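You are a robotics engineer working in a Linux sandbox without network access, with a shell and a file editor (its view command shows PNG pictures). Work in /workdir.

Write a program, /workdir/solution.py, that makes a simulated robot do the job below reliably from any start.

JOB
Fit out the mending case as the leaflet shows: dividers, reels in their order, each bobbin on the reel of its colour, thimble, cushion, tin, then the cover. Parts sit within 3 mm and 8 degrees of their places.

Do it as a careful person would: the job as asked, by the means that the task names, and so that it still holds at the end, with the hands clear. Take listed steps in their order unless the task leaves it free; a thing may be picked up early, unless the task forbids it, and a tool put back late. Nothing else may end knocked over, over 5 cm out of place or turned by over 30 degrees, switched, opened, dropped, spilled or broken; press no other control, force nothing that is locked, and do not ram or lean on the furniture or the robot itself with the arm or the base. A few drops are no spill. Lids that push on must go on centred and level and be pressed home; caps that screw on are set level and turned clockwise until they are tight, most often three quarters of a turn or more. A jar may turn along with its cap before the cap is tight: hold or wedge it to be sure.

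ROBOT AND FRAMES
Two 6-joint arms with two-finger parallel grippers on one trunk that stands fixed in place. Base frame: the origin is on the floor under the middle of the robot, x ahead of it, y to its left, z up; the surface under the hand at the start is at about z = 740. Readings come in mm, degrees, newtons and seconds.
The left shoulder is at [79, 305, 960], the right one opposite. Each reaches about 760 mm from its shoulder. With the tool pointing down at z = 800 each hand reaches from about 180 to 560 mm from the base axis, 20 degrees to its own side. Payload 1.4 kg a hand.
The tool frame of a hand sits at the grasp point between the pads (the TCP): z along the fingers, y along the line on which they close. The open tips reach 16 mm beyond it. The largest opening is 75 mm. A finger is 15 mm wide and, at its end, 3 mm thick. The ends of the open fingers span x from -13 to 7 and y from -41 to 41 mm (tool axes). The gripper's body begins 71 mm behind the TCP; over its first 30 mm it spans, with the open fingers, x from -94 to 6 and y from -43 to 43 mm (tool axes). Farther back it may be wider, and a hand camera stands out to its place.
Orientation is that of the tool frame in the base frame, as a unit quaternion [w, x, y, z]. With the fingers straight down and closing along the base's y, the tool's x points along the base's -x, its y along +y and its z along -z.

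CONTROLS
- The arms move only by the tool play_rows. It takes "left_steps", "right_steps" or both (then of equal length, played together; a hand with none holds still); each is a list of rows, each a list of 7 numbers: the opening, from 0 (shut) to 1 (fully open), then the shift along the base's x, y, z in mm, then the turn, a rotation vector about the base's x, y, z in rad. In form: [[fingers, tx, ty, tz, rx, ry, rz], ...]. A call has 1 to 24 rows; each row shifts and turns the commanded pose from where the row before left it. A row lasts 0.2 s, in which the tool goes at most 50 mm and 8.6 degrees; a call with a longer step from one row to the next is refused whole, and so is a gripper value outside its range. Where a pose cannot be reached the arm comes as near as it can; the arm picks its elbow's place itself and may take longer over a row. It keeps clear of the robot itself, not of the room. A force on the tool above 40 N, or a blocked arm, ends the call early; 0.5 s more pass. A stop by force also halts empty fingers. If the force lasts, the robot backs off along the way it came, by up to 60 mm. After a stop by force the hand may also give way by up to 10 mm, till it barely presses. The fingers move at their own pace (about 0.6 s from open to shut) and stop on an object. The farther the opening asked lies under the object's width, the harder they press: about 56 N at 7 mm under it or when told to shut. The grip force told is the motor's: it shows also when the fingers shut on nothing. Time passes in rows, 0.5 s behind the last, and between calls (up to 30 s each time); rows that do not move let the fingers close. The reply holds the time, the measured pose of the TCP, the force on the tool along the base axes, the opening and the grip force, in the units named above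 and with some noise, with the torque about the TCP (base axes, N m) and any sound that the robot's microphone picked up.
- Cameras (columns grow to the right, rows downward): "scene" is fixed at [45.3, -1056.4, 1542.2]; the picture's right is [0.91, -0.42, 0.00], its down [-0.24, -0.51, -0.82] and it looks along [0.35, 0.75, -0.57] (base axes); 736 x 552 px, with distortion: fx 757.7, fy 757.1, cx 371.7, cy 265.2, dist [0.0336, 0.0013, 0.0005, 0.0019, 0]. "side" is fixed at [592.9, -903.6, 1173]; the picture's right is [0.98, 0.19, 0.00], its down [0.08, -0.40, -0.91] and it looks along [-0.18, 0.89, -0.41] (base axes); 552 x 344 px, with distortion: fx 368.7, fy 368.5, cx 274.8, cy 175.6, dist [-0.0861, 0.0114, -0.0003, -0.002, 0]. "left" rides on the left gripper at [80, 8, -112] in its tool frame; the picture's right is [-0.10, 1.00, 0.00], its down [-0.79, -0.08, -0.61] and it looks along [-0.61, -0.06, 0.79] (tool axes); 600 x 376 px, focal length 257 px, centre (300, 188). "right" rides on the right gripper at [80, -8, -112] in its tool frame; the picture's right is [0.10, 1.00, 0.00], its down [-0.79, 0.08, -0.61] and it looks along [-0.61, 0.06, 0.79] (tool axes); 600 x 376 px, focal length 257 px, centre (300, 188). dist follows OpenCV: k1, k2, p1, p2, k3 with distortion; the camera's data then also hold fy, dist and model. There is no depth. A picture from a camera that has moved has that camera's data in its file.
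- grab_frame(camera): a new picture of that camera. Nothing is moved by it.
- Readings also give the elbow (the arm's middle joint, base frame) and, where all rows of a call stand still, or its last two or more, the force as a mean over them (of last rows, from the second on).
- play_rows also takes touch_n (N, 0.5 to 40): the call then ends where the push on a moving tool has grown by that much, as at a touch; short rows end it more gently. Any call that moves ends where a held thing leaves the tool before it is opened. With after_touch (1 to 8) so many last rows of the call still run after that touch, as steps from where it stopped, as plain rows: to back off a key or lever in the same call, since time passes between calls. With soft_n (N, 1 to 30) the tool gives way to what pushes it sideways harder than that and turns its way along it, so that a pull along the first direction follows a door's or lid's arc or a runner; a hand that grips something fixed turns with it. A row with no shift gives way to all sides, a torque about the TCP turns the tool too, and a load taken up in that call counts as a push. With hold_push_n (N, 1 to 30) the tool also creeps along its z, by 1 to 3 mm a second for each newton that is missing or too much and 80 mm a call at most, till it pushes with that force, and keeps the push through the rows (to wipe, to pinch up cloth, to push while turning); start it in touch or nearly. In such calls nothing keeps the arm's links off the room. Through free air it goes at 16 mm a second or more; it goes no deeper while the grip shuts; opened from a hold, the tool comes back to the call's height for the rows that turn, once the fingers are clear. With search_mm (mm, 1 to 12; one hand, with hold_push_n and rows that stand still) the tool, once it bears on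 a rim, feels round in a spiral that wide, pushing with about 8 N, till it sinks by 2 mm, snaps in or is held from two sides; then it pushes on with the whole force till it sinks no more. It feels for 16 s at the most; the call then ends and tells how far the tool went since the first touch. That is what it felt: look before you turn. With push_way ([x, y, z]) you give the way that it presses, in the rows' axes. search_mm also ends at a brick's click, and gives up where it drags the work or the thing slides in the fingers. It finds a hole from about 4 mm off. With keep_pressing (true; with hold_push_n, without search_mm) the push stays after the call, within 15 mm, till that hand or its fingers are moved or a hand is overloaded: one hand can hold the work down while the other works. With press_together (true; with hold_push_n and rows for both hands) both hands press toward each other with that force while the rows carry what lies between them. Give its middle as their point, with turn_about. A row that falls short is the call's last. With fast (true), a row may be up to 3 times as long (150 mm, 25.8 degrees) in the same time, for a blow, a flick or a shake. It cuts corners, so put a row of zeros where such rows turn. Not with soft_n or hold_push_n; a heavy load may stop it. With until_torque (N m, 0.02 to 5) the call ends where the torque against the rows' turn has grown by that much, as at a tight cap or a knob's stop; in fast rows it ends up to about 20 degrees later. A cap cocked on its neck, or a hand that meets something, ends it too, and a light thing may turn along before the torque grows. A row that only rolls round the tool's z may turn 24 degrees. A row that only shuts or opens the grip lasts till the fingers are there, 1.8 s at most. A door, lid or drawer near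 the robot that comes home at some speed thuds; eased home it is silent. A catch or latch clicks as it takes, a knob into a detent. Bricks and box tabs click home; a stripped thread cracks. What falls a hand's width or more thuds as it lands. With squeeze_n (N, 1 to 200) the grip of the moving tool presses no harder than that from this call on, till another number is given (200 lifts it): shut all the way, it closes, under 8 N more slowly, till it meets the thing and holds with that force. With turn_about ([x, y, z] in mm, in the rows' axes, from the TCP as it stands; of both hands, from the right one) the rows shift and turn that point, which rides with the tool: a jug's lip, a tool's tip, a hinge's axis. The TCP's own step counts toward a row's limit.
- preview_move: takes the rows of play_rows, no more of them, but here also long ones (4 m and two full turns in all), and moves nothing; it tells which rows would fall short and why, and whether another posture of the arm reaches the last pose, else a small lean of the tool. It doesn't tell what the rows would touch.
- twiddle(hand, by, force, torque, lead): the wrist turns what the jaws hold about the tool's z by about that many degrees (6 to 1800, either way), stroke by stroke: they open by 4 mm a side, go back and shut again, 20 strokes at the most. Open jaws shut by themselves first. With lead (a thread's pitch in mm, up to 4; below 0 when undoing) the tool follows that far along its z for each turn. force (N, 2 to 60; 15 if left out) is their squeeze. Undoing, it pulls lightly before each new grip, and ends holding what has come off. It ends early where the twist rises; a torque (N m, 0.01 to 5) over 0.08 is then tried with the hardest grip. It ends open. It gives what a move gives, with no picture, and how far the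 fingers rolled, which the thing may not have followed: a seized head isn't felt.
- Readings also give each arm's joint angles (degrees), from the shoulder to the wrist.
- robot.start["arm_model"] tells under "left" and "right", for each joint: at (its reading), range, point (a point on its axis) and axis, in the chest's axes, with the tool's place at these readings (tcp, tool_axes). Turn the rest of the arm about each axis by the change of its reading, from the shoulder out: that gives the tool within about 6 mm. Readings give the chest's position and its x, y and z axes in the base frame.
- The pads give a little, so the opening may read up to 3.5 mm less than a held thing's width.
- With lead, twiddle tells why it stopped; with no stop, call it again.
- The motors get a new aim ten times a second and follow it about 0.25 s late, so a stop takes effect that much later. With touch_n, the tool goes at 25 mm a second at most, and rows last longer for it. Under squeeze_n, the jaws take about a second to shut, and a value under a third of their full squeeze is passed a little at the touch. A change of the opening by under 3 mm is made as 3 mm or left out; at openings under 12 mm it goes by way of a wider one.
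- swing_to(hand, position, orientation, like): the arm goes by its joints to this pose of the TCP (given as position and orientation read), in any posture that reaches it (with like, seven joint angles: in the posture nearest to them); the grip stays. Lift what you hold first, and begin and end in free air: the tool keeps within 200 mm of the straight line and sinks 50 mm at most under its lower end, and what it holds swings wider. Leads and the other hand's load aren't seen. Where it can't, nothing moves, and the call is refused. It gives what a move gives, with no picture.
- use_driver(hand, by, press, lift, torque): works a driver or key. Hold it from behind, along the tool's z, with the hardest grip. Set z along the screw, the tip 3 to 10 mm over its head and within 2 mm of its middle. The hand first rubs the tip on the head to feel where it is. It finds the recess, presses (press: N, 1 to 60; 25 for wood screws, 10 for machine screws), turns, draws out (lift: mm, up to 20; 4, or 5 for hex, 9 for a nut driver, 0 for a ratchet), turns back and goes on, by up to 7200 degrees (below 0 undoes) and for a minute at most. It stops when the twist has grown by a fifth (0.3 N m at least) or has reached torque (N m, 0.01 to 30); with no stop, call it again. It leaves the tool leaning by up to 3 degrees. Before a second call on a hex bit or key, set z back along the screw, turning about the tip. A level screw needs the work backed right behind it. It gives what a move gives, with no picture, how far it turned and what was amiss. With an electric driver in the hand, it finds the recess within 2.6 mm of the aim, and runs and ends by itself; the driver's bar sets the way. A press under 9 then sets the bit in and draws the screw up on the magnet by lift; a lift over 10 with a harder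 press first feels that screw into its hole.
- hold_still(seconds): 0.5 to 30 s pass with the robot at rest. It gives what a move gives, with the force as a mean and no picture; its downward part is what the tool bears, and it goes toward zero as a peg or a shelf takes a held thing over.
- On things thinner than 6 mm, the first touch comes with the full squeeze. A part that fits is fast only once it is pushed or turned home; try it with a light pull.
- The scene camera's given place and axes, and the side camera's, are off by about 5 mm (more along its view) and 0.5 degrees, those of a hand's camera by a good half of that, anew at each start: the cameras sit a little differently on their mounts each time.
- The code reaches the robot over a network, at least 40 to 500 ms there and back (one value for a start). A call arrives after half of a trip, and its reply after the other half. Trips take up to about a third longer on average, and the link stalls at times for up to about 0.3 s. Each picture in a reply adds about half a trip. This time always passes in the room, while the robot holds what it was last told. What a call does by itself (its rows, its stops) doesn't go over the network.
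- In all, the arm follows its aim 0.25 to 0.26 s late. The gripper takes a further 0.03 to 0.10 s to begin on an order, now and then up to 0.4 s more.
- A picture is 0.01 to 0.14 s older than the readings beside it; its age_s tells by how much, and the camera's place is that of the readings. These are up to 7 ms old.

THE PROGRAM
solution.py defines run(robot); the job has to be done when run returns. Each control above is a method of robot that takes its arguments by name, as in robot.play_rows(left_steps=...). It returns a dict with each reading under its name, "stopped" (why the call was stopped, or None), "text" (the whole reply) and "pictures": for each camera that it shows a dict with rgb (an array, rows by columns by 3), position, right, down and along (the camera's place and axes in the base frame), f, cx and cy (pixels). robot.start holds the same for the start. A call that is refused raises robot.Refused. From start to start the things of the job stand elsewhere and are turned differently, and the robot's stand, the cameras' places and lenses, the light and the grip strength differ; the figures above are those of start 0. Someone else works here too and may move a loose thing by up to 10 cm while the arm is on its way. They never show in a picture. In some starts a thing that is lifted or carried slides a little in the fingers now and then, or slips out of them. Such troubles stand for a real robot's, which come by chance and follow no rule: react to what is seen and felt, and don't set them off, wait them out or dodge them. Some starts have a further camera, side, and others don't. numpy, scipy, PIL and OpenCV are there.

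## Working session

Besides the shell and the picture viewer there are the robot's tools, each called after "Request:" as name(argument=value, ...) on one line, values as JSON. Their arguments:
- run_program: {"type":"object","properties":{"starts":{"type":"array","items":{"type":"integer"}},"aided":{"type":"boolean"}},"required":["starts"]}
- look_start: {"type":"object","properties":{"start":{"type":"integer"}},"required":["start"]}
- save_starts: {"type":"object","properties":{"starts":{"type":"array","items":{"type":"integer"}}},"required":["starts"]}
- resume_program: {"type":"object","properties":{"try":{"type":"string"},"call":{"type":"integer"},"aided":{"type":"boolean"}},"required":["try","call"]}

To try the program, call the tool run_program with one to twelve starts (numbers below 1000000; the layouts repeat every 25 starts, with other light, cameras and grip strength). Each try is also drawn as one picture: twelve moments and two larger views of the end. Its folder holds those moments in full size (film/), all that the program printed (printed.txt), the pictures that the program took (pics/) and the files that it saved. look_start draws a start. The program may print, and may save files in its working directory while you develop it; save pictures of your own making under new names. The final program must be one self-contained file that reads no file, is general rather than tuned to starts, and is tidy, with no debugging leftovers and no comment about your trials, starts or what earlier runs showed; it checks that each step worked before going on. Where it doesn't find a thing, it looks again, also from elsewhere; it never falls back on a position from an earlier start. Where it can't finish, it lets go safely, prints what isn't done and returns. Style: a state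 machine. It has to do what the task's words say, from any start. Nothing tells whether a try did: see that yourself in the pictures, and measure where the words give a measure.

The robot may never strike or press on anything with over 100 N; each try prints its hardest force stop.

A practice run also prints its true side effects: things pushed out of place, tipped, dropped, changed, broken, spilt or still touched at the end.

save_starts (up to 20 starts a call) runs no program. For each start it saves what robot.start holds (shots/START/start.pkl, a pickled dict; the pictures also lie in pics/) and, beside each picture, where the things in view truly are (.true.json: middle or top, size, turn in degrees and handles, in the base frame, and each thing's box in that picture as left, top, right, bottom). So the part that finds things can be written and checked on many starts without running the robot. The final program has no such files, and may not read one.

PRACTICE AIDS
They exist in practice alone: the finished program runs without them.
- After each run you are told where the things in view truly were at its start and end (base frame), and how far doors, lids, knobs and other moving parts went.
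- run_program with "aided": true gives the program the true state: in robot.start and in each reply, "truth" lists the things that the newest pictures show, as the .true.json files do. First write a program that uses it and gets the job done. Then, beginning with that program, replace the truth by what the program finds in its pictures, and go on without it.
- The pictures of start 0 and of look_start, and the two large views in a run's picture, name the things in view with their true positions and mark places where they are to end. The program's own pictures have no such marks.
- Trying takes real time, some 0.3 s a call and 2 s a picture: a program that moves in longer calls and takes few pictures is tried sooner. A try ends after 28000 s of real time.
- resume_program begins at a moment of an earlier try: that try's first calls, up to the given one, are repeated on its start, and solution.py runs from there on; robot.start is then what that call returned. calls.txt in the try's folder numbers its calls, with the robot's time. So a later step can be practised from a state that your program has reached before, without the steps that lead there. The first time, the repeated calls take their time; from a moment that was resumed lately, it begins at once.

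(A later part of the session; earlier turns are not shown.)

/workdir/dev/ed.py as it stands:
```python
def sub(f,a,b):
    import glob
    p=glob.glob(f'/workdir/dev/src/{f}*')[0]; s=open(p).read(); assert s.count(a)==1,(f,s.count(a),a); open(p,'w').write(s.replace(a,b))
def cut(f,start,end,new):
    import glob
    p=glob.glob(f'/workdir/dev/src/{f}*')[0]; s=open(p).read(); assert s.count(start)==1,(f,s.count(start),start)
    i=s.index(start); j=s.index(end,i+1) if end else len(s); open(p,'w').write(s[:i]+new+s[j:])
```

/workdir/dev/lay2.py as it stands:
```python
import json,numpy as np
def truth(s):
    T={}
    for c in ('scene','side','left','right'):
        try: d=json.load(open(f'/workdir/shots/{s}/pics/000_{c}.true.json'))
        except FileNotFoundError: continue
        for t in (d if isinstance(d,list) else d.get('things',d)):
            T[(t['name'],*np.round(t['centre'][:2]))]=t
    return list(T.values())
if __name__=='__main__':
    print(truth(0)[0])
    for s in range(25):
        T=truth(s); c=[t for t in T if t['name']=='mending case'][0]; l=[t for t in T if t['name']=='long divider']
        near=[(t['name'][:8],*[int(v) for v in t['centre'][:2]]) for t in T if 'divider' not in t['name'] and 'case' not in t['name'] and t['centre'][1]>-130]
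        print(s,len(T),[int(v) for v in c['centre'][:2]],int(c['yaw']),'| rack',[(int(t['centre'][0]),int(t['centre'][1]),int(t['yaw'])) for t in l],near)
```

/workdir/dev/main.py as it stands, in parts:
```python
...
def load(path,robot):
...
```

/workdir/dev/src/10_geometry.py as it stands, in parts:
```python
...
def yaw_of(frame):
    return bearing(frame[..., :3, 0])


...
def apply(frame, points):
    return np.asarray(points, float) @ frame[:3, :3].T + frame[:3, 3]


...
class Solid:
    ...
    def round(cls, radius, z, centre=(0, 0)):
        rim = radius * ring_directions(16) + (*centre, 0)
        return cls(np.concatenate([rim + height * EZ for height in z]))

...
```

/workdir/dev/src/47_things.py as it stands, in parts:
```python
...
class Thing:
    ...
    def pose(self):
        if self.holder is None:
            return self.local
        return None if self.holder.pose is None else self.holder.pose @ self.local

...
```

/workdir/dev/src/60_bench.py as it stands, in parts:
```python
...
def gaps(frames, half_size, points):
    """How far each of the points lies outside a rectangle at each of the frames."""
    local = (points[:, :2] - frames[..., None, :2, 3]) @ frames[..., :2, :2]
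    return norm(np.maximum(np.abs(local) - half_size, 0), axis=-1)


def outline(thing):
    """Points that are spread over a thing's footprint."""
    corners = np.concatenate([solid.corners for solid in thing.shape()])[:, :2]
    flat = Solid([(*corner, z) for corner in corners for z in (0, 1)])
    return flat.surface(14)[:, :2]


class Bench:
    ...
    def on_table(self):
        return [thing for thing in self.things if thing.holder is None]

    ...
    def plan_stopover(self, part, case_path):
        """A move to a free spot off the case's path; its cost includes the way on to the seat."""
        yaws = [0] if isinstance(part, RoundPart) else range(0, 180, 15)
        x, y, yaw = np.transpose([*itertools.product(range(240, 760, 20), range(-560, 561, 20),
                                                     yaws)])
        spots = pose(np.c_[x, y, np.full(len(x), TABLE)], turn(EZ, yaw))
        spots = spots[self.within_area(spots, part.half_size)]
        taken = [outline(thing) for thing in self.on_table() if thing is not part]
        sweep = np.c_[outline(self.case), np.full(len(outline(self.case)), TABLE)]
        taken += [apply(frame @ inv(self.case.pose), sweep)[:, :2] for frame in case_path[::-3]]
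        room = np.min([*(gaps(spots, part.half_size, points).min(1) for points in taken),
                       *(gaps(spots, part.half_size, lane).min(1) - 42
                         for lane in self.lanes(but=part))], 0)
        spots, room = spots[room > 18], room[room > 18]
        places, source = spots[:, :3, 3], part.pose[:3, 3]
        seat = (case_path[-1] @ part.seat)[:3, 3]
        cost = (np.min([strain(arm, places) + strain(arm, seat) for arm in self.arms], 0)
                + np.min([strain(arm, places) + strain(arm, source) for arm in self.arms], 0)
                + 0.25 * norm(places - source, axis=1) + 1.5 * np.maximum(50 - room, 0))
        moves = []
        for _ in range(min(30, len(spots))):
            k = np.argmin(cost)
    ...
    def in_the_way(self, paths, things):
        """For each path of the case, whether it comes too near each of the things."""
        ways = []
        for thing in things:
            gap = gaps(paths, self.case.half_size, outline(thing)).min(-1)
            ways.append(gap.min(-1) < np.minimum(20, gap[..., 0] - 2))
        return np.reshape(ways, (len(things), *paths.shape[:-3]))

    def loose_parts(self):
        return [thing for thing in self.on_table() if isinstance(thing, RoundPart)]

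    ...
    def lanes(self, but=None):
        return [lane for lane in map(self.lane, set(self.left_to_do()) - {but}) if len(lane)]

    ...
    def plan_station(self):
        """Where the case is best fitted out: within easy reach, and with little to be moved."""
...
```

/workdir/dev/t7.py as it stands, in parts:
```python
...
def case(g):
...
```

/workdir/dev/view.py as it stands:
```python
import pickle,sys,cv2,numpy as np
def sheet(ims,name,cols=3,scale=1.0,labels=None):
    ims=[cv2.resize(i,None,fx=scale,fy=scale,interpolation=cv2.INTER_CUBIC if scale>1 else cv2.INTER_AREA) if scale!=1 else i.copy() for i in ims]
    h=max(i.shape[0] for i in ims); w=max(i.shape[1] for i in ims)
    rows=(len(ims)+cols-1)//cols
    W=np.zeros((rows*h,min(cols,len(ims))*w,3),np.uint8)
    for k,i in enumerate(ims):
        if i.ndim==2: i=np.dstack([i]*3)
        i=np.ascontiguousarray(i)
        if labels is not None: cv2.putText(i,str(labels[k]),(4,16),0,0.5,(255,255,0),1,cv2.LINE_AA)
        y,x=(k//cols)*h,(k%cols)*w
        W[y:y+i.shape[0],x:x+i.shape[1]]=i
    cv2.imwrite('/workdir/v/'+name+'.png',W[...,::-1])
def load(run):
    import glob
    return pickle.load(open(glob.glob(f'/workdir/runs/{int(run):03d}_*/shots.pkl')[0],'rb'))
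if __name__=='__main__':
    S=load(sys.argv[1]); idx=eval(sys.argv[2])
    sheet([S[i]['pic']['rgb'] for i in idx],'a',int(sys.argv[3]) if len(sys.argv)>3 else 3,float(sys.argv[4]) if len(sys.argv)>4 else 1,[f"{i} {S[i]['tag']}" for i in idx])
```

```bash
cd /workdir/dev; cat src/50_arm.py; cat main.py; cat t30.py; ls ../runs/035_start65 ../runs/035_start65/film
```

```text
# ---------------------------------------------------------------- the arms

ROWS_PER_CALL, ROW_SHIFT, ROW_TURN = 24, 46.0, 8.0


class Setback(Exception):
    """A step did not go as planned."""


class Link:
    """The robot, with its newest readings."""

    def __init__(self, robot):
        self.robot, self.readings = robot, robot.start

    def call(self, control, **arguments):
        try:
            self.readings = getattr(self.robot, control)(**arguments)
        except self.robot.Refused as refusal:
            raise Setback(f"{control} was refused: {refusal}") from refusal
        return self.readings


class Arm:
    """An arm with its gripper and camera.

    Poses are true ones unless they are called readings; aim is the reading that was last asked for.
    """

    def __init__(self, link, side):
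        self.link, self.side = link, side
        self.sign = 1 if side == "left" else -1
        self.kinematics = Kinematics(self.sign)
        self.aim, self.opening, self.load, self.grey = self.reading, FULL_OPENING, None, None
        self.rest = pointing_down((250, 450 * self.sign, 950), 35 * self.sign)
        view = link.readings["pictures"][side]
        axes = Rotation.from_matrix(np.transpose([view["right"], view["down"], view["along"]]))
        self.mount = inv(self.reading) @ pose(view["position"], axes.as_matrix())

    def sensed(self, name):
        return np.array(self.link.readings[f"{self.side}_{name}"], float)

    @property
    def reading(self):
        w, x, y, z = self.sensed("orientation")
        return pose(self.sensed("position"), Rotation.from_quat([x, y, z, w]).as_matrix())

    @property
    def pose(self):
        return self.kinematics.truth_for(self.reading)

    @property
    def width(self):
        return float(self.sensed("width"))

    def reach_to(self, points):
        return norm((points - self.kinematics.shoulder)[..., :2], axis=-1)

    def snap(self):
        self.link.call("hold_still", seconds=0.5)
        return self.link.robot.grab_frame(camera=self.side)["pictures"][self.side]

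    def find_fingers(self, least_support):
        """Set the camera's place on the hand by where it sees the open fingers."""
        view = self.snap()
        picture = Picture(view, self.mount, np.median(view["rgb"][60:150], (0, 1)), [])
        fits = [Fit(picture, finger_outline(), guess, (0.2, 0.2, 0.2, 8, 8, 8), (14, 8, 4, 2, 2))
                for guess in pose(np.array([*itertools.product((-7, 0, 7), repeat=3)]))]
        best = max(fits, key=lambda fit: fit.support)
        if best.support > least_support:
            self.mount = inv(best.pose) @ self.mount
        return best.support > least_support

    def look(self):
        view = self.snap()
        tool, (joints, _) = self.pose, self.kinematics.inverse(self.reading)
        if self.grey is None:
            self.grey = table_grey(Picture(view, tool @ self.mount, 1.0, []))
        hand = placed(hand_solids(self.width), tool)
        return Picture(view, tool @ self.mount, self.grey, hand, joints)

    def play(self, steps, **options):
        """Play steps, each a turn in degrees and a shift."""
        rows = [[self.opening / FULL_OPENING, *step[3:].tolist(), *np.radians(step[:3]).tolist()]
                for step in np.atleast_2d(steps)]
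        for first in range(0, len(rows), ROWS_PER_CALL):
            options[f"{self.side}_steps"] = rows[first:first + ROWS_PER_CALL]
            stopped = self.link.call("play_rows", **options)["stopped"]
            if stopped:
                self.aim = self.reading
                raise Setback(f"the {self.side} hand was stopped: {stopped}")

    def follow(self, readings):
        if self.kinematics.inverse(readings[-1])[1] > LONGEST_STRETCH - 1:
            raise Setback(f"the {self.side} hand does not reach that far")
        readings = np.concatenate([[self.aim], readings])
        self.play(difference(readings[:-1], readings[1:]))
        self.aim = readings[-1]

    def glide(self, target, step=30.0):
        """Go straight to the target, in steps no longer than that."""
        start = self.kinematics.truth_for(self.aim)
        way = difference(start, target)
        count = int(max(norm(way[3:]) / step, norm(way[:3]) / ROW_TURN * 1.1)) + 1
        self.follow(self.kinematics.reading_for(straight(start, target, count)))

    def allow_for_lag(self, share):
        """Take that share of how far the tool trails its aim in free air as there to stay."""
        self.aim = self.aim @ from_twist(share * to_twist(inv(self.aim) @ self.reading))

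    def settle(self, target, points, allowed, tries):
        """Go to the target until the joints' friction leaves these tool points near enough."""
        self.glide(target, 12)
        for _ in range(tries):
            off = (apply(self.pose, points) - apply(target, points)) * (1, 1, 0.6)
            if norm(off, axis=1).max() > allowed:
                self.allow_for_lag(0.5)
                self.glide(target, 12)

    def set_jaws(self, opening, **options):
        self.opening = float(np.clip(opening, 0, FULL_OPENING))
        self.play(np.zeros(6), **options)

    def room(self, tools, obstacles):
        """How much room the hand and its load have at each of these poses."""
        points = [hand_points(max(self.opening, self.width))]
        if self.load:
            points += [apply(self.load.local, solid.surface(10)) for solid in self.load.solids]
        return clearance(tools, np.concatenate(points), obstacles)

    def inward(self, tool):
        return unit((self.kinematics.shoulder - tool[:3, 3]) * (1, 1, 0))

    def raised(self, tool, rise):
        """The pose so much higher, and nearer to the shoulder where the reach demands it."""
        poses = shifted(tool, rise * EZ + np.outer(np.arange(0, rise + 4, 3), self.inward(tool)))
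        return poses[np.argmax(np.minimum(self.kinematics.slack(poses), 0))]

    def arc(self, start, end):
        """The readings on the way from one pose to another with every joint turning evenly."""
        ends = self.kinematics.reading_for(np.array([start, end]))
        (first, last), _ = self.kinematics.inverse(ends)
        for count in itertools.count(1):
            path = self.kinematics.forward(np.linspace(first, last, count + 1))
            steps = difference(path[:-1], path[1:])
            if (norm(steps[:, 3:], axis=1).max() < ROW_SHIFT
                    and norm(steps[:, :3], axis=1).max() < ROW_TURN):
                return path[1:]

    def ways(self, start, end):
        """Paths of readings from one pose to another: low ones, higher ones, then detours."""
        rises = sorted(itertools.product(range(0, 151, 30), repeat=2), key=sum)
        detours = np.array([*(shifted(tool, 60 * EZ + pull * self.inward(tool))
                              for pull in (120, 240) for tool in (start, *straight(start, end, 2))),
                            pointing_down((330, 230 * self.sign, 940), 0, 10)])
        detours = detours[self.kinematics.slack(detours) > 0, None]
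        for detour, (first, last) in [*itertools.product([[]], rises),
                                      *itertools.product(detours, ((60, 60), (150, 150)))]:
            stops = [self.raised(start, first), *detour, self.raised(end, last)]
            legs = [self.arc(*pair) for pair in itertools.pairwise(stops)]
            if first:
                legs.insert(0, self.kinematics.reading_for(straight(start, stops[0], first // 30)))
            if last:
                legs.append(self.kinematics.reading_for(straight(stops[-1], end, last // 30)))
            yield np.concatenate(legs)

    def route(self, target, obstacles):
        """The first way to the target that keeps clear of the obstacles."""
        start = self.kinematics.truth_for(self.aim)
        ends = np.array([start, target])
        room_at_ends = self.room(ends, obstacles)

        def free(tools, enough):
            away = norm(tools[:, None, :3, 3] - ends[:, :3, 3], axis=2)
            needed = (room_at_ends - 1.5 + 0.25 * np.maximum(away - 50, 0)).min(1)
            return (self.room(tools, obstacles) >= np.minimum(needed, enough)).all()

        for enough in (22, 10):
            for path in self.ways(start, target):
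                tools = np.concatenate([[start], self.kinematics.truth_for(path)])
                steps = (straight(a, b, 3) for a, b in itertools.pairwise(tools))
                if free(tools, enough) and all(free(step, enough) for step in steps):
                    return path
        raise Setback(f"the {self.side} hand has no free way")

    def travel(self, target, obstacles):
        self.follow(self.route(target, obstacles))
        self.allow_for_lag(0.25)

    def viewpoint(self, point, obstacles, swivel=0.0, tilt=0.0, distance=260.0):
        """The pose nearest to the wished one that shows the point above the fingertips."""
        wishes = np.array(list(itertools.product(range(-30, 31, 15), range(-10, 46, 5),
                                                 range(0, 301, 20))))
        wishes = wishes[np.argsort(np.abs(wishes - (0, tilt, 0)) @ (0.7, 1, 0.3), kind="stable")]
        yaws = bearing(point - self.kinematics.shoulder) + swivel + wishes[:, 0]
        ahead = self.mount[:3, 3] + np.outer(distance + wishes[:, 2], turn(EY, -15) @ EZ)
        tools = pointing_down(point, yaws, wishes[:, 1]) @ pose(-ahead)
        for tool in tools[self.kinematics.slack(tools) > 6]:
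            if self.room(tool, obstacles)[0] > 20:
                return tool
        raise Setback(f"the {self.side} hand has nowhere to look from")
"""dev wrapper: records, logs, checkpoints"""
import lib,os,time,json,builtins
from lib import *
from rec import Recorder
LOG=[None,None]
def log(*a): LOG[0] and print(LOG[1].n,*a,file=LOG[0],flush=True)
def wrap_(cls,name,after):
    f=getattr(cls,name)
    def g(self,*a,**k):
        r=f(self,*a,**k); after(self,r,*a,**k); return r
    setattr(cls,name,g)
def afit(self,r,picture,guess,others,reaches,*a):
    if JOB[0] and JOB[0].state!=State.SEARCH: log('   fit',self.name,len(reaches),f'{r.support:.2f} {r.count:.0f}',to_twist(inv(guess)@r.pose).round(1))
JOB=[None]
wrap_(Thing,'fit',afit)
wrap_(Job,'sight',lambda s,r,aim:log('  sight',round(r,1),to_twist(inv(s.case.pose@aim)@s.move.part.pose).round(1),'F',s.move.arm.sensed('ft_force'),'w',s.move.arm.width))
wrap_(Job,'lower',lambda s,r,aim:log('  lower',r,to_twist(inv(s.case.pose@s.move.target)@s.move.part.pose).round(1),'F',s.move.arm.sensed('ft_force')))
wrap_(Job,'take_hold',lambda s,r,arm,t,g:log('  hold',t.name,difference(t.pose@g,arm.pose).round(1),'F',arm.sensed('ft_force'),'w',arm.width))
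wrap_(Thing,'put',lambda s,r,f,h=None:log('   found',s.name,f[:3,3].round(1),round(yaw_of(f),1)) if f is not None and JOB[0] and JOB[0].state==State.SEARCH else None)
def say(*a):
    log('PRINT',*a)
    if not str(a[0]).startswith('in place'): builtins.print(LOG[1] and LOG[1].n,*a)
lib.print=say
def save(job,name):
    r=job.link.robot; rd=job.link.readings; job.link.robot=None; job.link.readings={k:v for k,v in rd.items() if k!='pictures'}
    pickle.dump(job,open(name,'wb')); job.link.robot=r; job.link.readings=rd
def load(path,robot):
    job=pickle.load(open(path,'rb')); job.link.robot=robot
    fresh=Bench(job.arms)
    for k,v in dict(plans=collections.Counter(),attempts=collections.Counter(),doubts=collections.Counter(),unchecked=False,grip_spoilt=False).items(): job.__dict__.setdefault(k,v)
    job.last_seen={k:(v if v.shape==(4,4) else standing(*v)) for k,v in job.last_seen.items()}
    job.bench.dividers=job.bench.case.dividers=job.bench.parts[:4]
    for a in job.arms:
        if not hasattr(a,'aim'): a.aim=a.reading
    for old,new in zip(job.bench.things,fresh.things):
        for k,v in new.__dict__.items():
            if k not in('holder','local','dividers') and not(k in DYNAMIC and k in old.__dict__): old.__dict__[k]=v
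    return job
DYNAMIC=('gripped','lying')
def drive(job,state,until=None,cks=True):
    JOB[0]=job
    while state is not State.DONE:
        job.state=state; m=job.move
        extra=''
        if state==State.PICK: extra=f'{m.part.name} {m.arm.side} tilt {tilt_of(m.grip):.0f} cost {m.cost:.0f} from {m.source[:2,3].round()} yaw {yaw_of(m.source):.0f} to {m.target[:2,3].round()} yaw {yaw_of(m.target):.0f} seat {m.seating}'
        if state==State.PULL_CASE: p=job.pull; extra=f'{p.arm.side} {p.grip[:3,3].round()} tilt {tilt_of(p.grip):.0f} {p.path[0][:2,3].round()} by {difference(p.path[0],p.path[-1]).round()}'
        log('STATE',state.name,extra,f't={job.link.readings["time"]:.0f} cpu={time.process_time():.0f}')
        if cks: os.makedirs('ck',exist_ok=True); save(job,f'ck/{LOG[1].n}_{state.name}.pk')
        if until and until(job,state): return
        state=job.step(state)
def run(robot):
    cfg=json.load(open('/workdir/dev/cfg.json')); ck=cfg.get('ck')
    LOG[0]=open('log.txt','w'); LOG[1]=robot=Recorder(robot,int(os.path.basename(ck).split('_')[0]) if ck else 0)
    until=eval('lambda job,state:'+cfg.get('until','False'))
    try:
        if cfg.get('exp'):
            import exps; job=load(ck,robot); JOB[0]=job; getattr(exps,cfg['exp'])(job,log)
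        elif ck: job=load(ck,robot); drive(job,job.state,until)
        else: drive(Job(robot),State.CALIBRATE,until)
    except Exception as e:
        import traceback; log(traceback.format_exc()); builtins.print('CRASH',repr(e))
"""planner dry run on the 25 layouts"""
from lib import *
from lay2 import truth
import time,sys
COV={0:(670,280,66,745,-149,-4.5),1:(720,352,141,772,-143,-4.5),6:(720,400,100,715,12,0),8:(725,405,128,823,-18,-3),11:(728,277,151,766,-127,4.5),13:(656,424,0,718,90,0),17:(800,283,71,841,-177,0)}
class R: Refused=Exception
def make(s):
    R.start=pickle.load(open(f'/workdir/shots/{s}/start.pkl','rb')); link=Link(R); arms=[Arm(link,'right'),Arm(link,'left')]; b=Bench(arms); T=truth(s)
    nm={'mending case':'case','long divider':'rack','pin cushion':'cushion','button tin':'tin'}
    for t in T:
        n=nm.get(t['name'],t['name'].replace('cotton ',''))
        for th in b.things:
            if th.name==n: th.put(standing(*t['centre'][:2],t['yaw']))
    if s in COV: c=COV[s]
    else:
        r=b.rack.pose[:2,3]; c=(r[0]+215,r[1]+20,100,max(max(t['centre'][0] for t in T)+75,b.case.pose[0,3]+170),-50,0)
    b.cover.put(standing(*c[:3])); b.leaflet.put(standing(*c[3:])); b.mark_area(); return b
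def draw(b,img,col):
    for th in b.on_table():
        h=cv2.convexHull(((np.array([700,900])-outline(th)[:,::-1])/4*16).astype(np.int32)); cv2.polylines(img,[h],True,col,1,cv2.LINE_AA,4)
if __name__=='__main__':
  ims=[]
  for s in eval(sys.argv[1]):
    b=make(s); t=time.time(); out=[]; img=np.zeros((180,340,3),np.uint8); draw(b,img,(255,255,255)); shown=False
    try:
      for it in range(40):
        if not b.left_to_do(): break
        path=None if shown else b.plan_station()
        if path is not None:
            L=b.loose_parts(); ob=[p for p,w in zip(L,b.in_the_way(path,L)) if w]
            if ob: m=b.plan_stopover(ob[0],path); m.part.put(m.target); out.append(f'clear {m.part.name} {m.arm.side[0]}{tilt_of(m.grip):.0f}')
            else: p=b.plan_pull(path); d=difference(p.path[0],p.path[-1]); b.case.put(p.path[-1]); out.append(f'PULL {p.arm.side[0]} {p.grip[:2,3].round()} t{tilt_of(p.grip):.0f} {d[2:5].round()} -> {b.case.pose[:2,3].round()} {len(p.path)}/{len(path)}')
            continue
        if not shown: draw(b,img,(0,255,0)); shown=True
        part=b.left_to_do()[0]; m=b.plan_next(part)
        if not m and b.blockers(part): part=b.blockers(part)[0]; m=b.plan_stopover(part,b.case.pose[None]); out.append('BLOCKER')
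        if m.seating: part.put(b.case.pose@m.target,b.case)
        else: part.put(m.target)
        if part is b.cover and not m.seating: draw(b,img,(255,0,0))
        out.append(f"{'' if m.seating else '~'}{part.name[:1]}{part.name.split()[-1][:2]}:{m.arm.side[0]}{tilt_of(m.grip):.0f}/{m.cost:.0f}")
    except Setback as e: out.append('SETBACK '+str(e))
    print(s,round(time.time()-t),' '.join(out),flush=True); ims.append(img)
  sheet(ims,'a',5,1,eval(sys.argv[1]))
../runs/035_start65:
calls.pkl
calls.txt
ck
film
film.png
log.txt
pics
printed.txt
solution.py

../runs/035_start65/film:
00_0s.png
01_35s.png
02_71s.png
03_108s.png
04_171s.png
05_243s.png
06_300s.png
07_414s.png
08_569s.png
09_701s.png
10_822s.png
11_920s.png
```

```bash
cd /workdir/dev; cp -r src old/src_ctx9a; python - <<'E'
from ed import *
cut('60','        taken = [outline(thing) for thing in self.on_table() if thing is not part]','        spots, room = spots[room > 18]','''        footprint = np.c_[outline(self.case), np.full(len(outline(self.case)), TABLE)]
        taken = [*((outline(thing), 0) for thing in self.on_table() if thing is not part),
                 *((apply(frame @ inv(self.case.pose), footprint), 10) for frame in case_path[1:]),
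                 *((lane, 42) for lane in self.lanes(but=part))]
        room = np.min([gaps(spots, part.half_size, points).min(1) - margin
                       for points, margin in taken], 0)
''')
E
cat > t80.py <<'E'
from lib import *
import main,sys
from main import load
class R: Refused=Exception
job=load('/workdir/runs/035_start58/ck/154_PLAN.pk',R)
b=job.bench
for it in range(6):
    path=b.plan_station()
    if path is None: print('stay'); break
    L=b.loose_parts(); ob=[p for p,w in zip(L,b.in_the_way(path,L)) if w]
    print(path[-1][:2,3],yaw_of(path[-1]),[(p.name,p.pose[:2,3].round()) for p in ob])
    if not ob: break
    m=b.plan_stopover(ob[0],path); print(m.target[:2,3],m.cost); m.part.put(m.target)
E
python t80.py; time python t30.py "range(0,25)" | cut -c1-260
```

```text
[460.  40.] 1.9673929748506118 [('green bobbin', array([420., -61.])), ('tin', array([467.,  -3.]))]
[ 380. -160.] 47.450154947975726
[460.  40.] 1.9673929748506118 [('tin', array([467.,  -3.]))]
[380. 220.] 45.79679172393016
[460.  40.] 1.9673929748506118 []
0 11 clear thimble l15 PULL r [123. -31.] t15 [   0. -106.   30.] -> [460. -20.] 11/11 ldi:l15/52 s1:l30/76 s2:l10/62 s3:l10/62 rre:r25/25 bre:r15/18 gre:r25/26 bre:r15/19 rbo:r25/42 ~bbo:r40/89 bbo:r15/35 gbo:r15/36 bbo:r15/36 tth:l25/23 ccu:r20/42 tti:r30/31
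1 5 ldi:l15/58 s1:l30/58 s2:l15/54 s3:l15/53 rre:r15/21 bre:r15/20 gre:r20/23 bre:l15/20 rbo:r15/35 ~bbo:r35/86 bbo:r15/35 gbo:r20/39 bbo:l20/39 tth:r25/28 ccu:r30/57 tti:r30/30 ~cco:l50/112 cco:l25/29
2 4 ldi:l15/49 s1:l10/60 s2:l10/60 s3:l5/63 rre:l15/22 bre:r20/23 gre:r15/20 bre:r15/20 rbo:l15/36 bbo:r20/39 gbo:r15/36 bbo:r15/36 tth:l10/13 ccu:r15/48 tti:r15/21 cco:l20/24
3 24 clear green reel r15 clear black reel l15 clear red bobbin r15 clear thimble l15 clear tin l15 PULL l [ 88. -67.] t15 [  15. -103. -145.] -> [400.   0.] 17/17 ldi:l15/47 s1:l10/63 s2:l10/63 s3:l10/63 rre:l30/40 bre:r15/21 gre:r15/21 bre:l25/25 rbo:r20/39 
4 20 clear black reel r15 clear black bobbin l15 PULL l [-95. -67.] t30 [ -60. -185.  -24.] -> [480.  40.] 20/20 ldi:l15/50 s1:l10/60 s2:l10/60 s3:l15/61 ~rre:r45/88 rre:l30/31 bre:r30/36 gre:r25/25 bre:r15/21 ~rbo:r40/105 rbo:l30/47 bbo:l25/42 ~gbo:r40/95 gbo
5 29 clear blue reel r15 clear black reel l15 clear blue bobbin l15 PULL r [95. 67.] t30 [  30. -111.  -79.] -> [460.  80.] 14/14 clear blue reel r15 clear black bobbin r20 PULL r [-82. -67.] t45 [  60.  -40. -160.] -> [420. -80.] 18/18 ldi:l20/49 s1:l10/61 s2
6 9 clear tin l15 PULL r [-92. -67.] t15 [  0. -94. -51.] -> [440.  60.] 10/10 ldi:l15/46 s1:l15/53 s2:l15/53 s3:l15/54 rre:r15/19 bre:l15/18 gre:r30/30 bre:l15/18 rbo:r15/36 bbo:r20/38 gbo:l20/39 ~bbo:r15/76 bbo:l15/35 tth:l15/14 ccu:r25/48 tti:l15/19 ~cco:l5
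7 11 clear black reel r15 clear green bobbin r15 PULL l [25. 67.] t30 [-30. -78. -78.] -> [400.  40.] 12/12 ldi:l15/44 s1:l10/65 s2:l5/64 s3:l10/62 rre:r20/27 bre:l15/18 gre:r20/28 bre:r20/27 rbo:r20/38 bbo:l15/35 gbo:r15/36 bbo:r20/39 tth:r5/13 ccu:r20/44 tti
8 15 clear green bobbin r15 clear tin l15 PULL r [-98. -67.] t45 [  30. -138.  -76.] -> [480.  60.] 16/16 ldi:l15/50 s1:l15/51 s2:l15/52 s3:l15/52 rre:r15/16 bre:r20/19 gre:r30/32 bre:l30/30 rbo:r15/35 bbo:r20/39 gbo:l15/36 ~bbo:r45/92 bbo:l15/36 tth:l10/12 ~c
9 21 clear blue reel r15 clear black reel r15 clear red bobbin l15 clear green bobbin r30 PULL r [-92. -67.] t15 [   0.  -99. -137.] -> [400. -40.] 16/16 ldi:l15/49 s1:l15/53 s2:l15/54 s3:l15/54 rre:r15/19 bre:r15/19 gre:r15/18 bre:r20/22 rbo:l15/35 bbo:r10/38
10 14 clear black reel r15 clear cushion l15 PULL l [35. 67.] t30 [   0. -166.  -28.] -> [440.  20.] 16/16 ldi:l15/53 s1:l15/55 s2:l15/54 s3:l15/54 ~rre:r45/80 rre:r15/22 bre:r20/23 gre:r15/20 bre:r20/22 rbo:r30/45 bbo:r15/36 gbo:r15/35 bbo:r15/37 tth:r10/13 c
11 16 clear blue reel r15 clear red bobbin l15 clear thimble r15 PULL l [38. 67.] t45 [   0. -181.   10.] -> [440.   0.] 17/17 ldi:l15/54 s1:l15/55 s2:l15/54 s3:l15/54 rre:r15/23 bre:r15/20 gre:r15/20 bre:r15/20 rbo:l20/39 bbo:r20/39 gbo:r15/36 bbo:r15/36 tth:
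12 21 clear black reel r30 clear blue bobbin l15 clear black bobbin r15 clear thimble r15 clear tin r15 PULL l [ 82. -67.] t45 [   0. -148. -104.] -> [440. -20.] 17/17 ldi:l15/47 s1:l10/61 s2:l10/61 s3:l20/67 rre:r25/26 ~bre:l57/82 bre:l15/19 gre:r15/21 bre:r1
13 13 clear black reel l15 clear black bobbin r15 PULL l [-92. -67.] t15 [ 15. -69. -49.] -> [420.  60.] 9/9 ldi:l15/47 s1:l15/53 s2:l15/53 s3:l15/53 rre:r15/19 ~bre:r45/75 bre:r15/19 ~gre:r50/86 gre:r25/27 bre:l15/18 rbo:r15/35 bbo:r15/36 gbo:r25/42 bbo:l15/3
14 6 PULL l [35. 67.] t30 [ -15. -126.  -60.] -> [440.  40.] 13/13 ldi:l15/53 s1:l15/57 s2:l15/57 s3:l15/56 rre:l20/20 bre:r15/22 gre:r15/22 bre:r15/23 rbo:r30/45 bbo:r15/35 gbo:l15/36 bbo:r15/36 tth:r20/19 ccu:r30/86 tti:r25/28 ~cco:l45/112 cco:l20/32
15 9 clear thimble r15 PULL r [-92. -67.] t15 [ 15. -36. -84.] -> [480.  60.] 10/10 ldi:l15/49 s1:l15/49 s2:l15/50 s3:l15/50 rre:r15/16 ~bre:r45/76 bre:r20/19 gre:r30/29 ~bre:r15/72 bre:l30/30 rbo:r25/43 bbo:r20/40 gbo:r30/46 ~bbo:r55/126 bbo:l30/45 tth:r5/13 
16 6 PULL l [35. 67.] t30 [ -15. -120.  -70.] -> [420.  40.] 13/13 ldi:l15/51 s1:l15/55 s2:l15/55 s3:l15/54 rre:r15/23 bre:l15/17 gre:l15/18 bre:r15/21 rbo:r15/36 bbo:r15/35 gbo:r15/36 bbo:r15/35 ~tth:r35/65 tth:r15/14 ccu:r20/43 tti:r20/26 ~cco:l50/111 cco:l2
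17 23 clear red reel r15 clear red bobbin r15 clear green bobbin l20 clear tin r15 PULL l [123.  41.] t45 [   0. -212.   13.] -> [480. -20.] 19/19 ldi:l30/59 s1:l30/53 s2:l15/50 s3:l15/49 rre:r15/20 bre:r15/19 gre:r15/19 bre:r25/24 rbo:r15/35 bbo:r30/84 gbo:l1
18 14 clear green bobbin l15 clear black bobbin l15 PULL r [-35.  67.] t30 [  0. -83. -30.] -> [420. 100.] 9/9 ldi:l10/55 s1:l15/53 s2:l15/52 s3:l15/51 rre:r15/19 ~bre:r45/75 bre:r15/19 gre:r20/24 ~bre:l40/75 bre:l15/22 rbo:r25/41 bbo:r15/36 gbo:l15/35 bbo:l15
19 10 clear cushion l15 PULL l [-123.  -31.] t15 [  15. -127.  -92.] -> [480.  20.] 15/15 ldi:l15/50 s1:l15/50 s2:l15/50 s3:l15/51 rre:r15/16 ~bre:r57/80 bre:r15/16 gre:r25/23 ~bre:r15/70 bre:l25/28 ~rbo:r40/92 rbo:r15/36 bbo:r20/40 gbo:r30/77 ~bbo:r15/85 bbo:
20 8 clear black reel r15 PULL l [ 85. -67.] t30 [  45. -106.    9.] -> [420.   0.] 13/13 ldi:l15/43 s1:l10/59 s2:l15/58 s3:r30/106 rre:r15/23 bre:l15/16 gre:r15/26 bre:l30/26 rbo:r15/39 bbo:r15/36 gbo:r15/35 bbo:r15/37 tth:r5/13 ccu:r15/44 tti:r15/24 cco:l25/
21 11 clear green bobbin l15 PULL l [ 88. -67.] t15 [ -15. -120.  -74.] -> [380.   0.] 14/14 ldi:l15/50 s1:l10/62 s2:l10/63 s3:l10/63 rre:r20/21 bre:r20/21 gre:r15/20 bre:r15/20 rbo:r20/39 bbo:r15/35 gbo:l15/36 bbo:r20/40 tth:r10/13 ~ccu:l57/104 ccu:l15/41 ~tt
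22 10 clear cushion l10 PULL l [22. 67.] t45 [   0. -145.  -38.] -> [380.  20.] 14/14 ldi:l15/47 s1:l10/65 s2:l10/65 s3:l10/66 rre:r20/23 bre:r25/27 gre:r15/22 bre:r15/23 rbo:r15/39 bbo:r15/36 gbo:r15/40 bbo:r15/36 tth:r25/23 ccu:l15/42 tti:r15/23 ~cco:l30/97 
23 11 clear black reel r15 clear cushion r15 PULL l [25. 67.] t30 [   0.  -81. -139.] -> [420. -40.] 15/15 ldi:l15/47 s1:l15/54 s2:l15/54 s3:l30/58 rre:r15/20 ~bre:r45/74 bre:r15/19 gre:r15/19 bre:r20/24 rbo:r15/36 bbo:r15/35 ~gbo:l55/107 gbo:l15/36 bbo:r20/39
24 6 PULL l [25. 67.] t30 [ 30. -53.   8.] -> [400.  40.] 8/8 ldi:l15/46 s1:l10/66 s2:l10/66 s3:l10/66 rre:l15/18 bre:r20/25 gre:r20/25 bre:l20/22 rbo:r20/44 bbo:r15/37 gbo:l15/36 bbo:l30/45 tth:r5/13 ccu:r25/52 tti:r15/24 cco:l25/53
real	5m28.066s
user	5m29.416s
sys	0m48.183s
```

```bash
cd /workdir; cat > dev/ends.py <<'E'
import sys,glob,cv2,numpy as np
run=sys.argv[1]; ds=sorted(glob.glob(f'/workdir/runs/{run}_start*'),key=lambda d:int(d.split('start')[1]))
ims=[]
for d in ds:
    im=cv2.imread(sorted(glob.glob(d+'/film/*.png'))[-1]); ims.append((d.split('start')[1],im))
print(ims[0][1].shape)
E
python dev/ends.py 035; python -c "
from PIL import Image
print(Image.open('/workdir/runs/035_start65/film.png').size)"
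```

```text
(400, 640, 3)
(1280, 1000)
```

View /workdir/runs/035_start79/film.png

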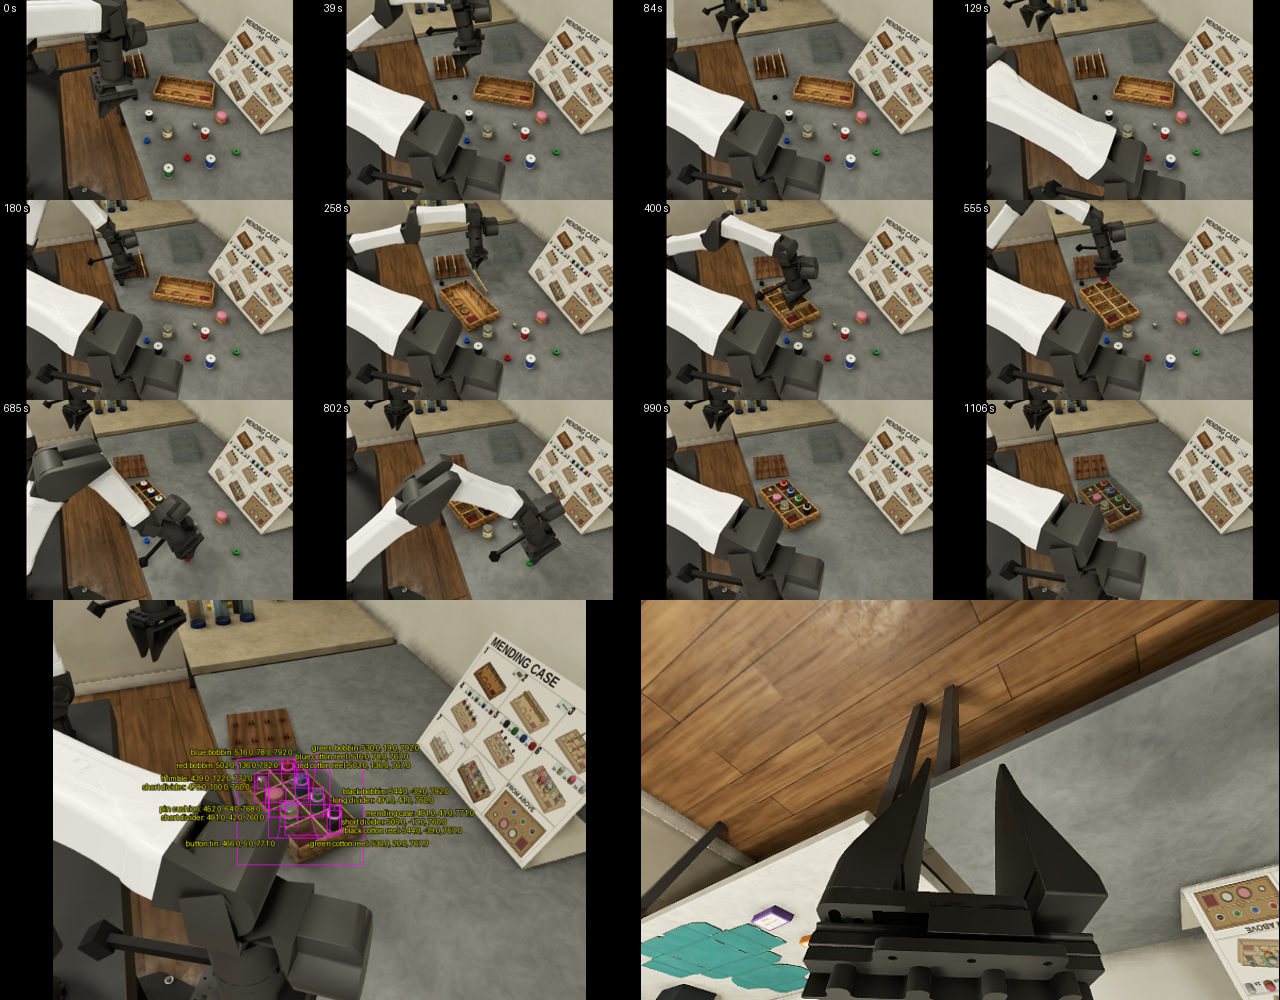

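```bash
cd /workdir; cat > dev/cov.sh <<'E'
#!/bin/bash
for d in /workdir/runs/$1_start*; do echo -n "${d##*start}: "; grep -E "lower|fit cover" $d/log.txt | tail -3 | sed -E 's/ +/ /g; s/\[ /[/g; s/ F .*//' | tr '\n' '|' | cut -c1-200; echo; done
E
chmod +x dev/cov.sh; dev/cov.sh 035; ls runs/035_start65/pics | tail -4; cat dev/pq.py; sed -n 1,200p dev/lib.py | grep -n "def "
```

```text
55: 949 fit cover 5 0.11 14 [0. 0. -1.3 -0. 0. 0.1]|958 lower True [0. -0.2 0.1 0.8 0.9 -1.2]|964 fit cover 5 0.81 74 [0.5 0.1 0.1 -0.1 -0.1 -0.8]|

56: 716 fit cover 5 0.11 18 [0. 0. 0.4 0.1 0.2 -0.2]|726 lower True [0.4 -0.2 -0.1 1.1 0.8 -0.7]|732 fit cover 5 0.90 88 [0.1 -0.1 -0.1 0.4 -0.1 -0.2]|

57: 709 fit cover 5 0.16 24 [0.2 0.2 -3.5 -0.4 1.3 0.5]|722 lower True [-0.3 0.3 0.1 -0.4 -1.1 0.1]|728 fit cover 5 0.66 65 [-0.1 -0.2 0.1 0.1 -0. -0.4]|

58: 
60: 724 fit cover 5 0.07 9 [0.1 -0. 0.4 0.2 0.3 0.1]|734 lower True [1.2 -0.9 0.6 4.8 6.2 -3.4]|740 fit cover 5 0.89 79 [0.3 0.4 -0. 0. -0.2 -0.5]|

62: 852 fit cover 5 0.18 30 [0.2 0. -3.5 -0.3 0.9 0.1]|862 lower True [-0.2 -0.2 -0.3 0. -0.8 -0.1]|868 fit cover 5 0.86 88 [0.4 -0.1 -0.1 -0.1 -0.2 -0.4]|

65: 771 fit cover 5 0.21 31 [-0.1 0. -0.9 -0.2 -0.2 0.2]|787 lower True [0.4 -1. -0. 2.8 0.5 -0.4]|793 fit cover 5 0.91 89 [0.1 0.4 0.1 -0. 0.2 0.1]|

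67: 834 fit cover 5 0.09 14 [-0. -0. -0. 0. 0.1 0.2]|851 lower True [1. -0.1 0.1 0.3 4.2 -1.9]|860 fit cover 5 0.90 94 [0. -0.1 0. -0.2 -0.6 -0.7]|

73: 801 fit cover 5 0.25 38 [-0. 0. -0. 1.2 -0.9 0.2]|811 lower True [0.4 0.2 -0. -0.3 -0. -0.3]|817 fit cover 5 0.97 96 [0.1 -0.4 0. -0.1 -0.3 0.2]|

79: 1016 fit cover 5 0.16 23 [0.1 0. -1.9 -0.5 0.8 0.1]|1034 lower True [0.4 -0.2 -0.2 0.2 0.4 -0.5]|1040 fit cover 5 0.78 69 [-0.1 -0.4 0.2 0.3 0.2 -0.3]|

90: 881 fit cover 5 0.12 18 [-0.1 -0. -1.2 0. -0.2 0.1]|895 lower True [0.4 -0.3 0.1 0.9 0.1 -0.4]|901 fit cover 5 0.86 82 [0. -0.1 0.1 -0.1 0.2 -0.2]|

98: 837 fit cover 5 0.20 31 [-0.1 -0. 0. 1.2 -0.9 0. ]|853 lower True [0.3 0.3 0.3 -0.5 0.3 -0.3]|859 fit cover 5 0.97 93 [0.3 -0.5 0.2 0.2 -0.3 -0.3]|

841_right.json
841_right.png
848_right.json
848_right.png
import sys,glob,cv2,os
from view import sheet
if os.path.exists('/workdir/v/a.png'): os.remove('/workdir/v/a.png')
d=sys.argv[1]; d=d if os.path.isdir(d) else glob.glob(f'/workdir/runs/*{d.replace("s","_start")}')[-1]
a,b,cols,scale=int(sys.argv[2]),int(sys.argv[3]),int(sys.argv[4]),float(sys.argv[5]); x0,y0,x1,y1=eval(sys.argv[6]) if len(sys.argv)>6 else (0,0,600,376)
fs=sorted((int(os.path.basename(f).split('_')[0]),f) for f in glob.glob(d+'/pics/*.png'))
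fs=[(n,f) for n,f in fs if a<=n<=b]
sheet([cv2.imread(f)[y0:y1,x0:x1,::-1] for n,f in fs],'a',cols,scale,[str(n) for n,f in fs]); print([n for n,f in fs])
6:def campose(p):
9:def overlay(pic,items,scale=2,box=None,gain=110):
21:def around(pic,point,r=45):
23:def param_fit(builder,G,keys,obs,reaches=(4,3,2,2,1.5),faint=.05,prior=.02):
42:        def f(v):
```

```bash
cd /workdir/dev; cat > ends.py <<'E'
import sys,glob,cv2,os
from view import sheet
if os.path.exists('/workdir/v/a.png'): os.remove('/workdir/v/a.png')
run=sys.argv[1]; ds=sorted(glob.glob(f'/workdir/runs/{run}_start*'),key=lambda d:int(d.split('start')[1]))
ims=[];lab=[]
for d in ds:
    fs=sorted((int(os.path.basename(f).split('_')[0]),f) for f in glob.glob(d+'/pics/*.png'))
    ims.append(cv2.imread(fs[-1][1])[:330,90:510,::-1]); lab.append(d.split('start')[1])
sheet(ims,'a',4,0.9,lab); print(lab)
E
python ends.py 035
```

```text
['55', '56', '57', '58', '60', '62', '65', '67', '73', '79', '90', '98']
```

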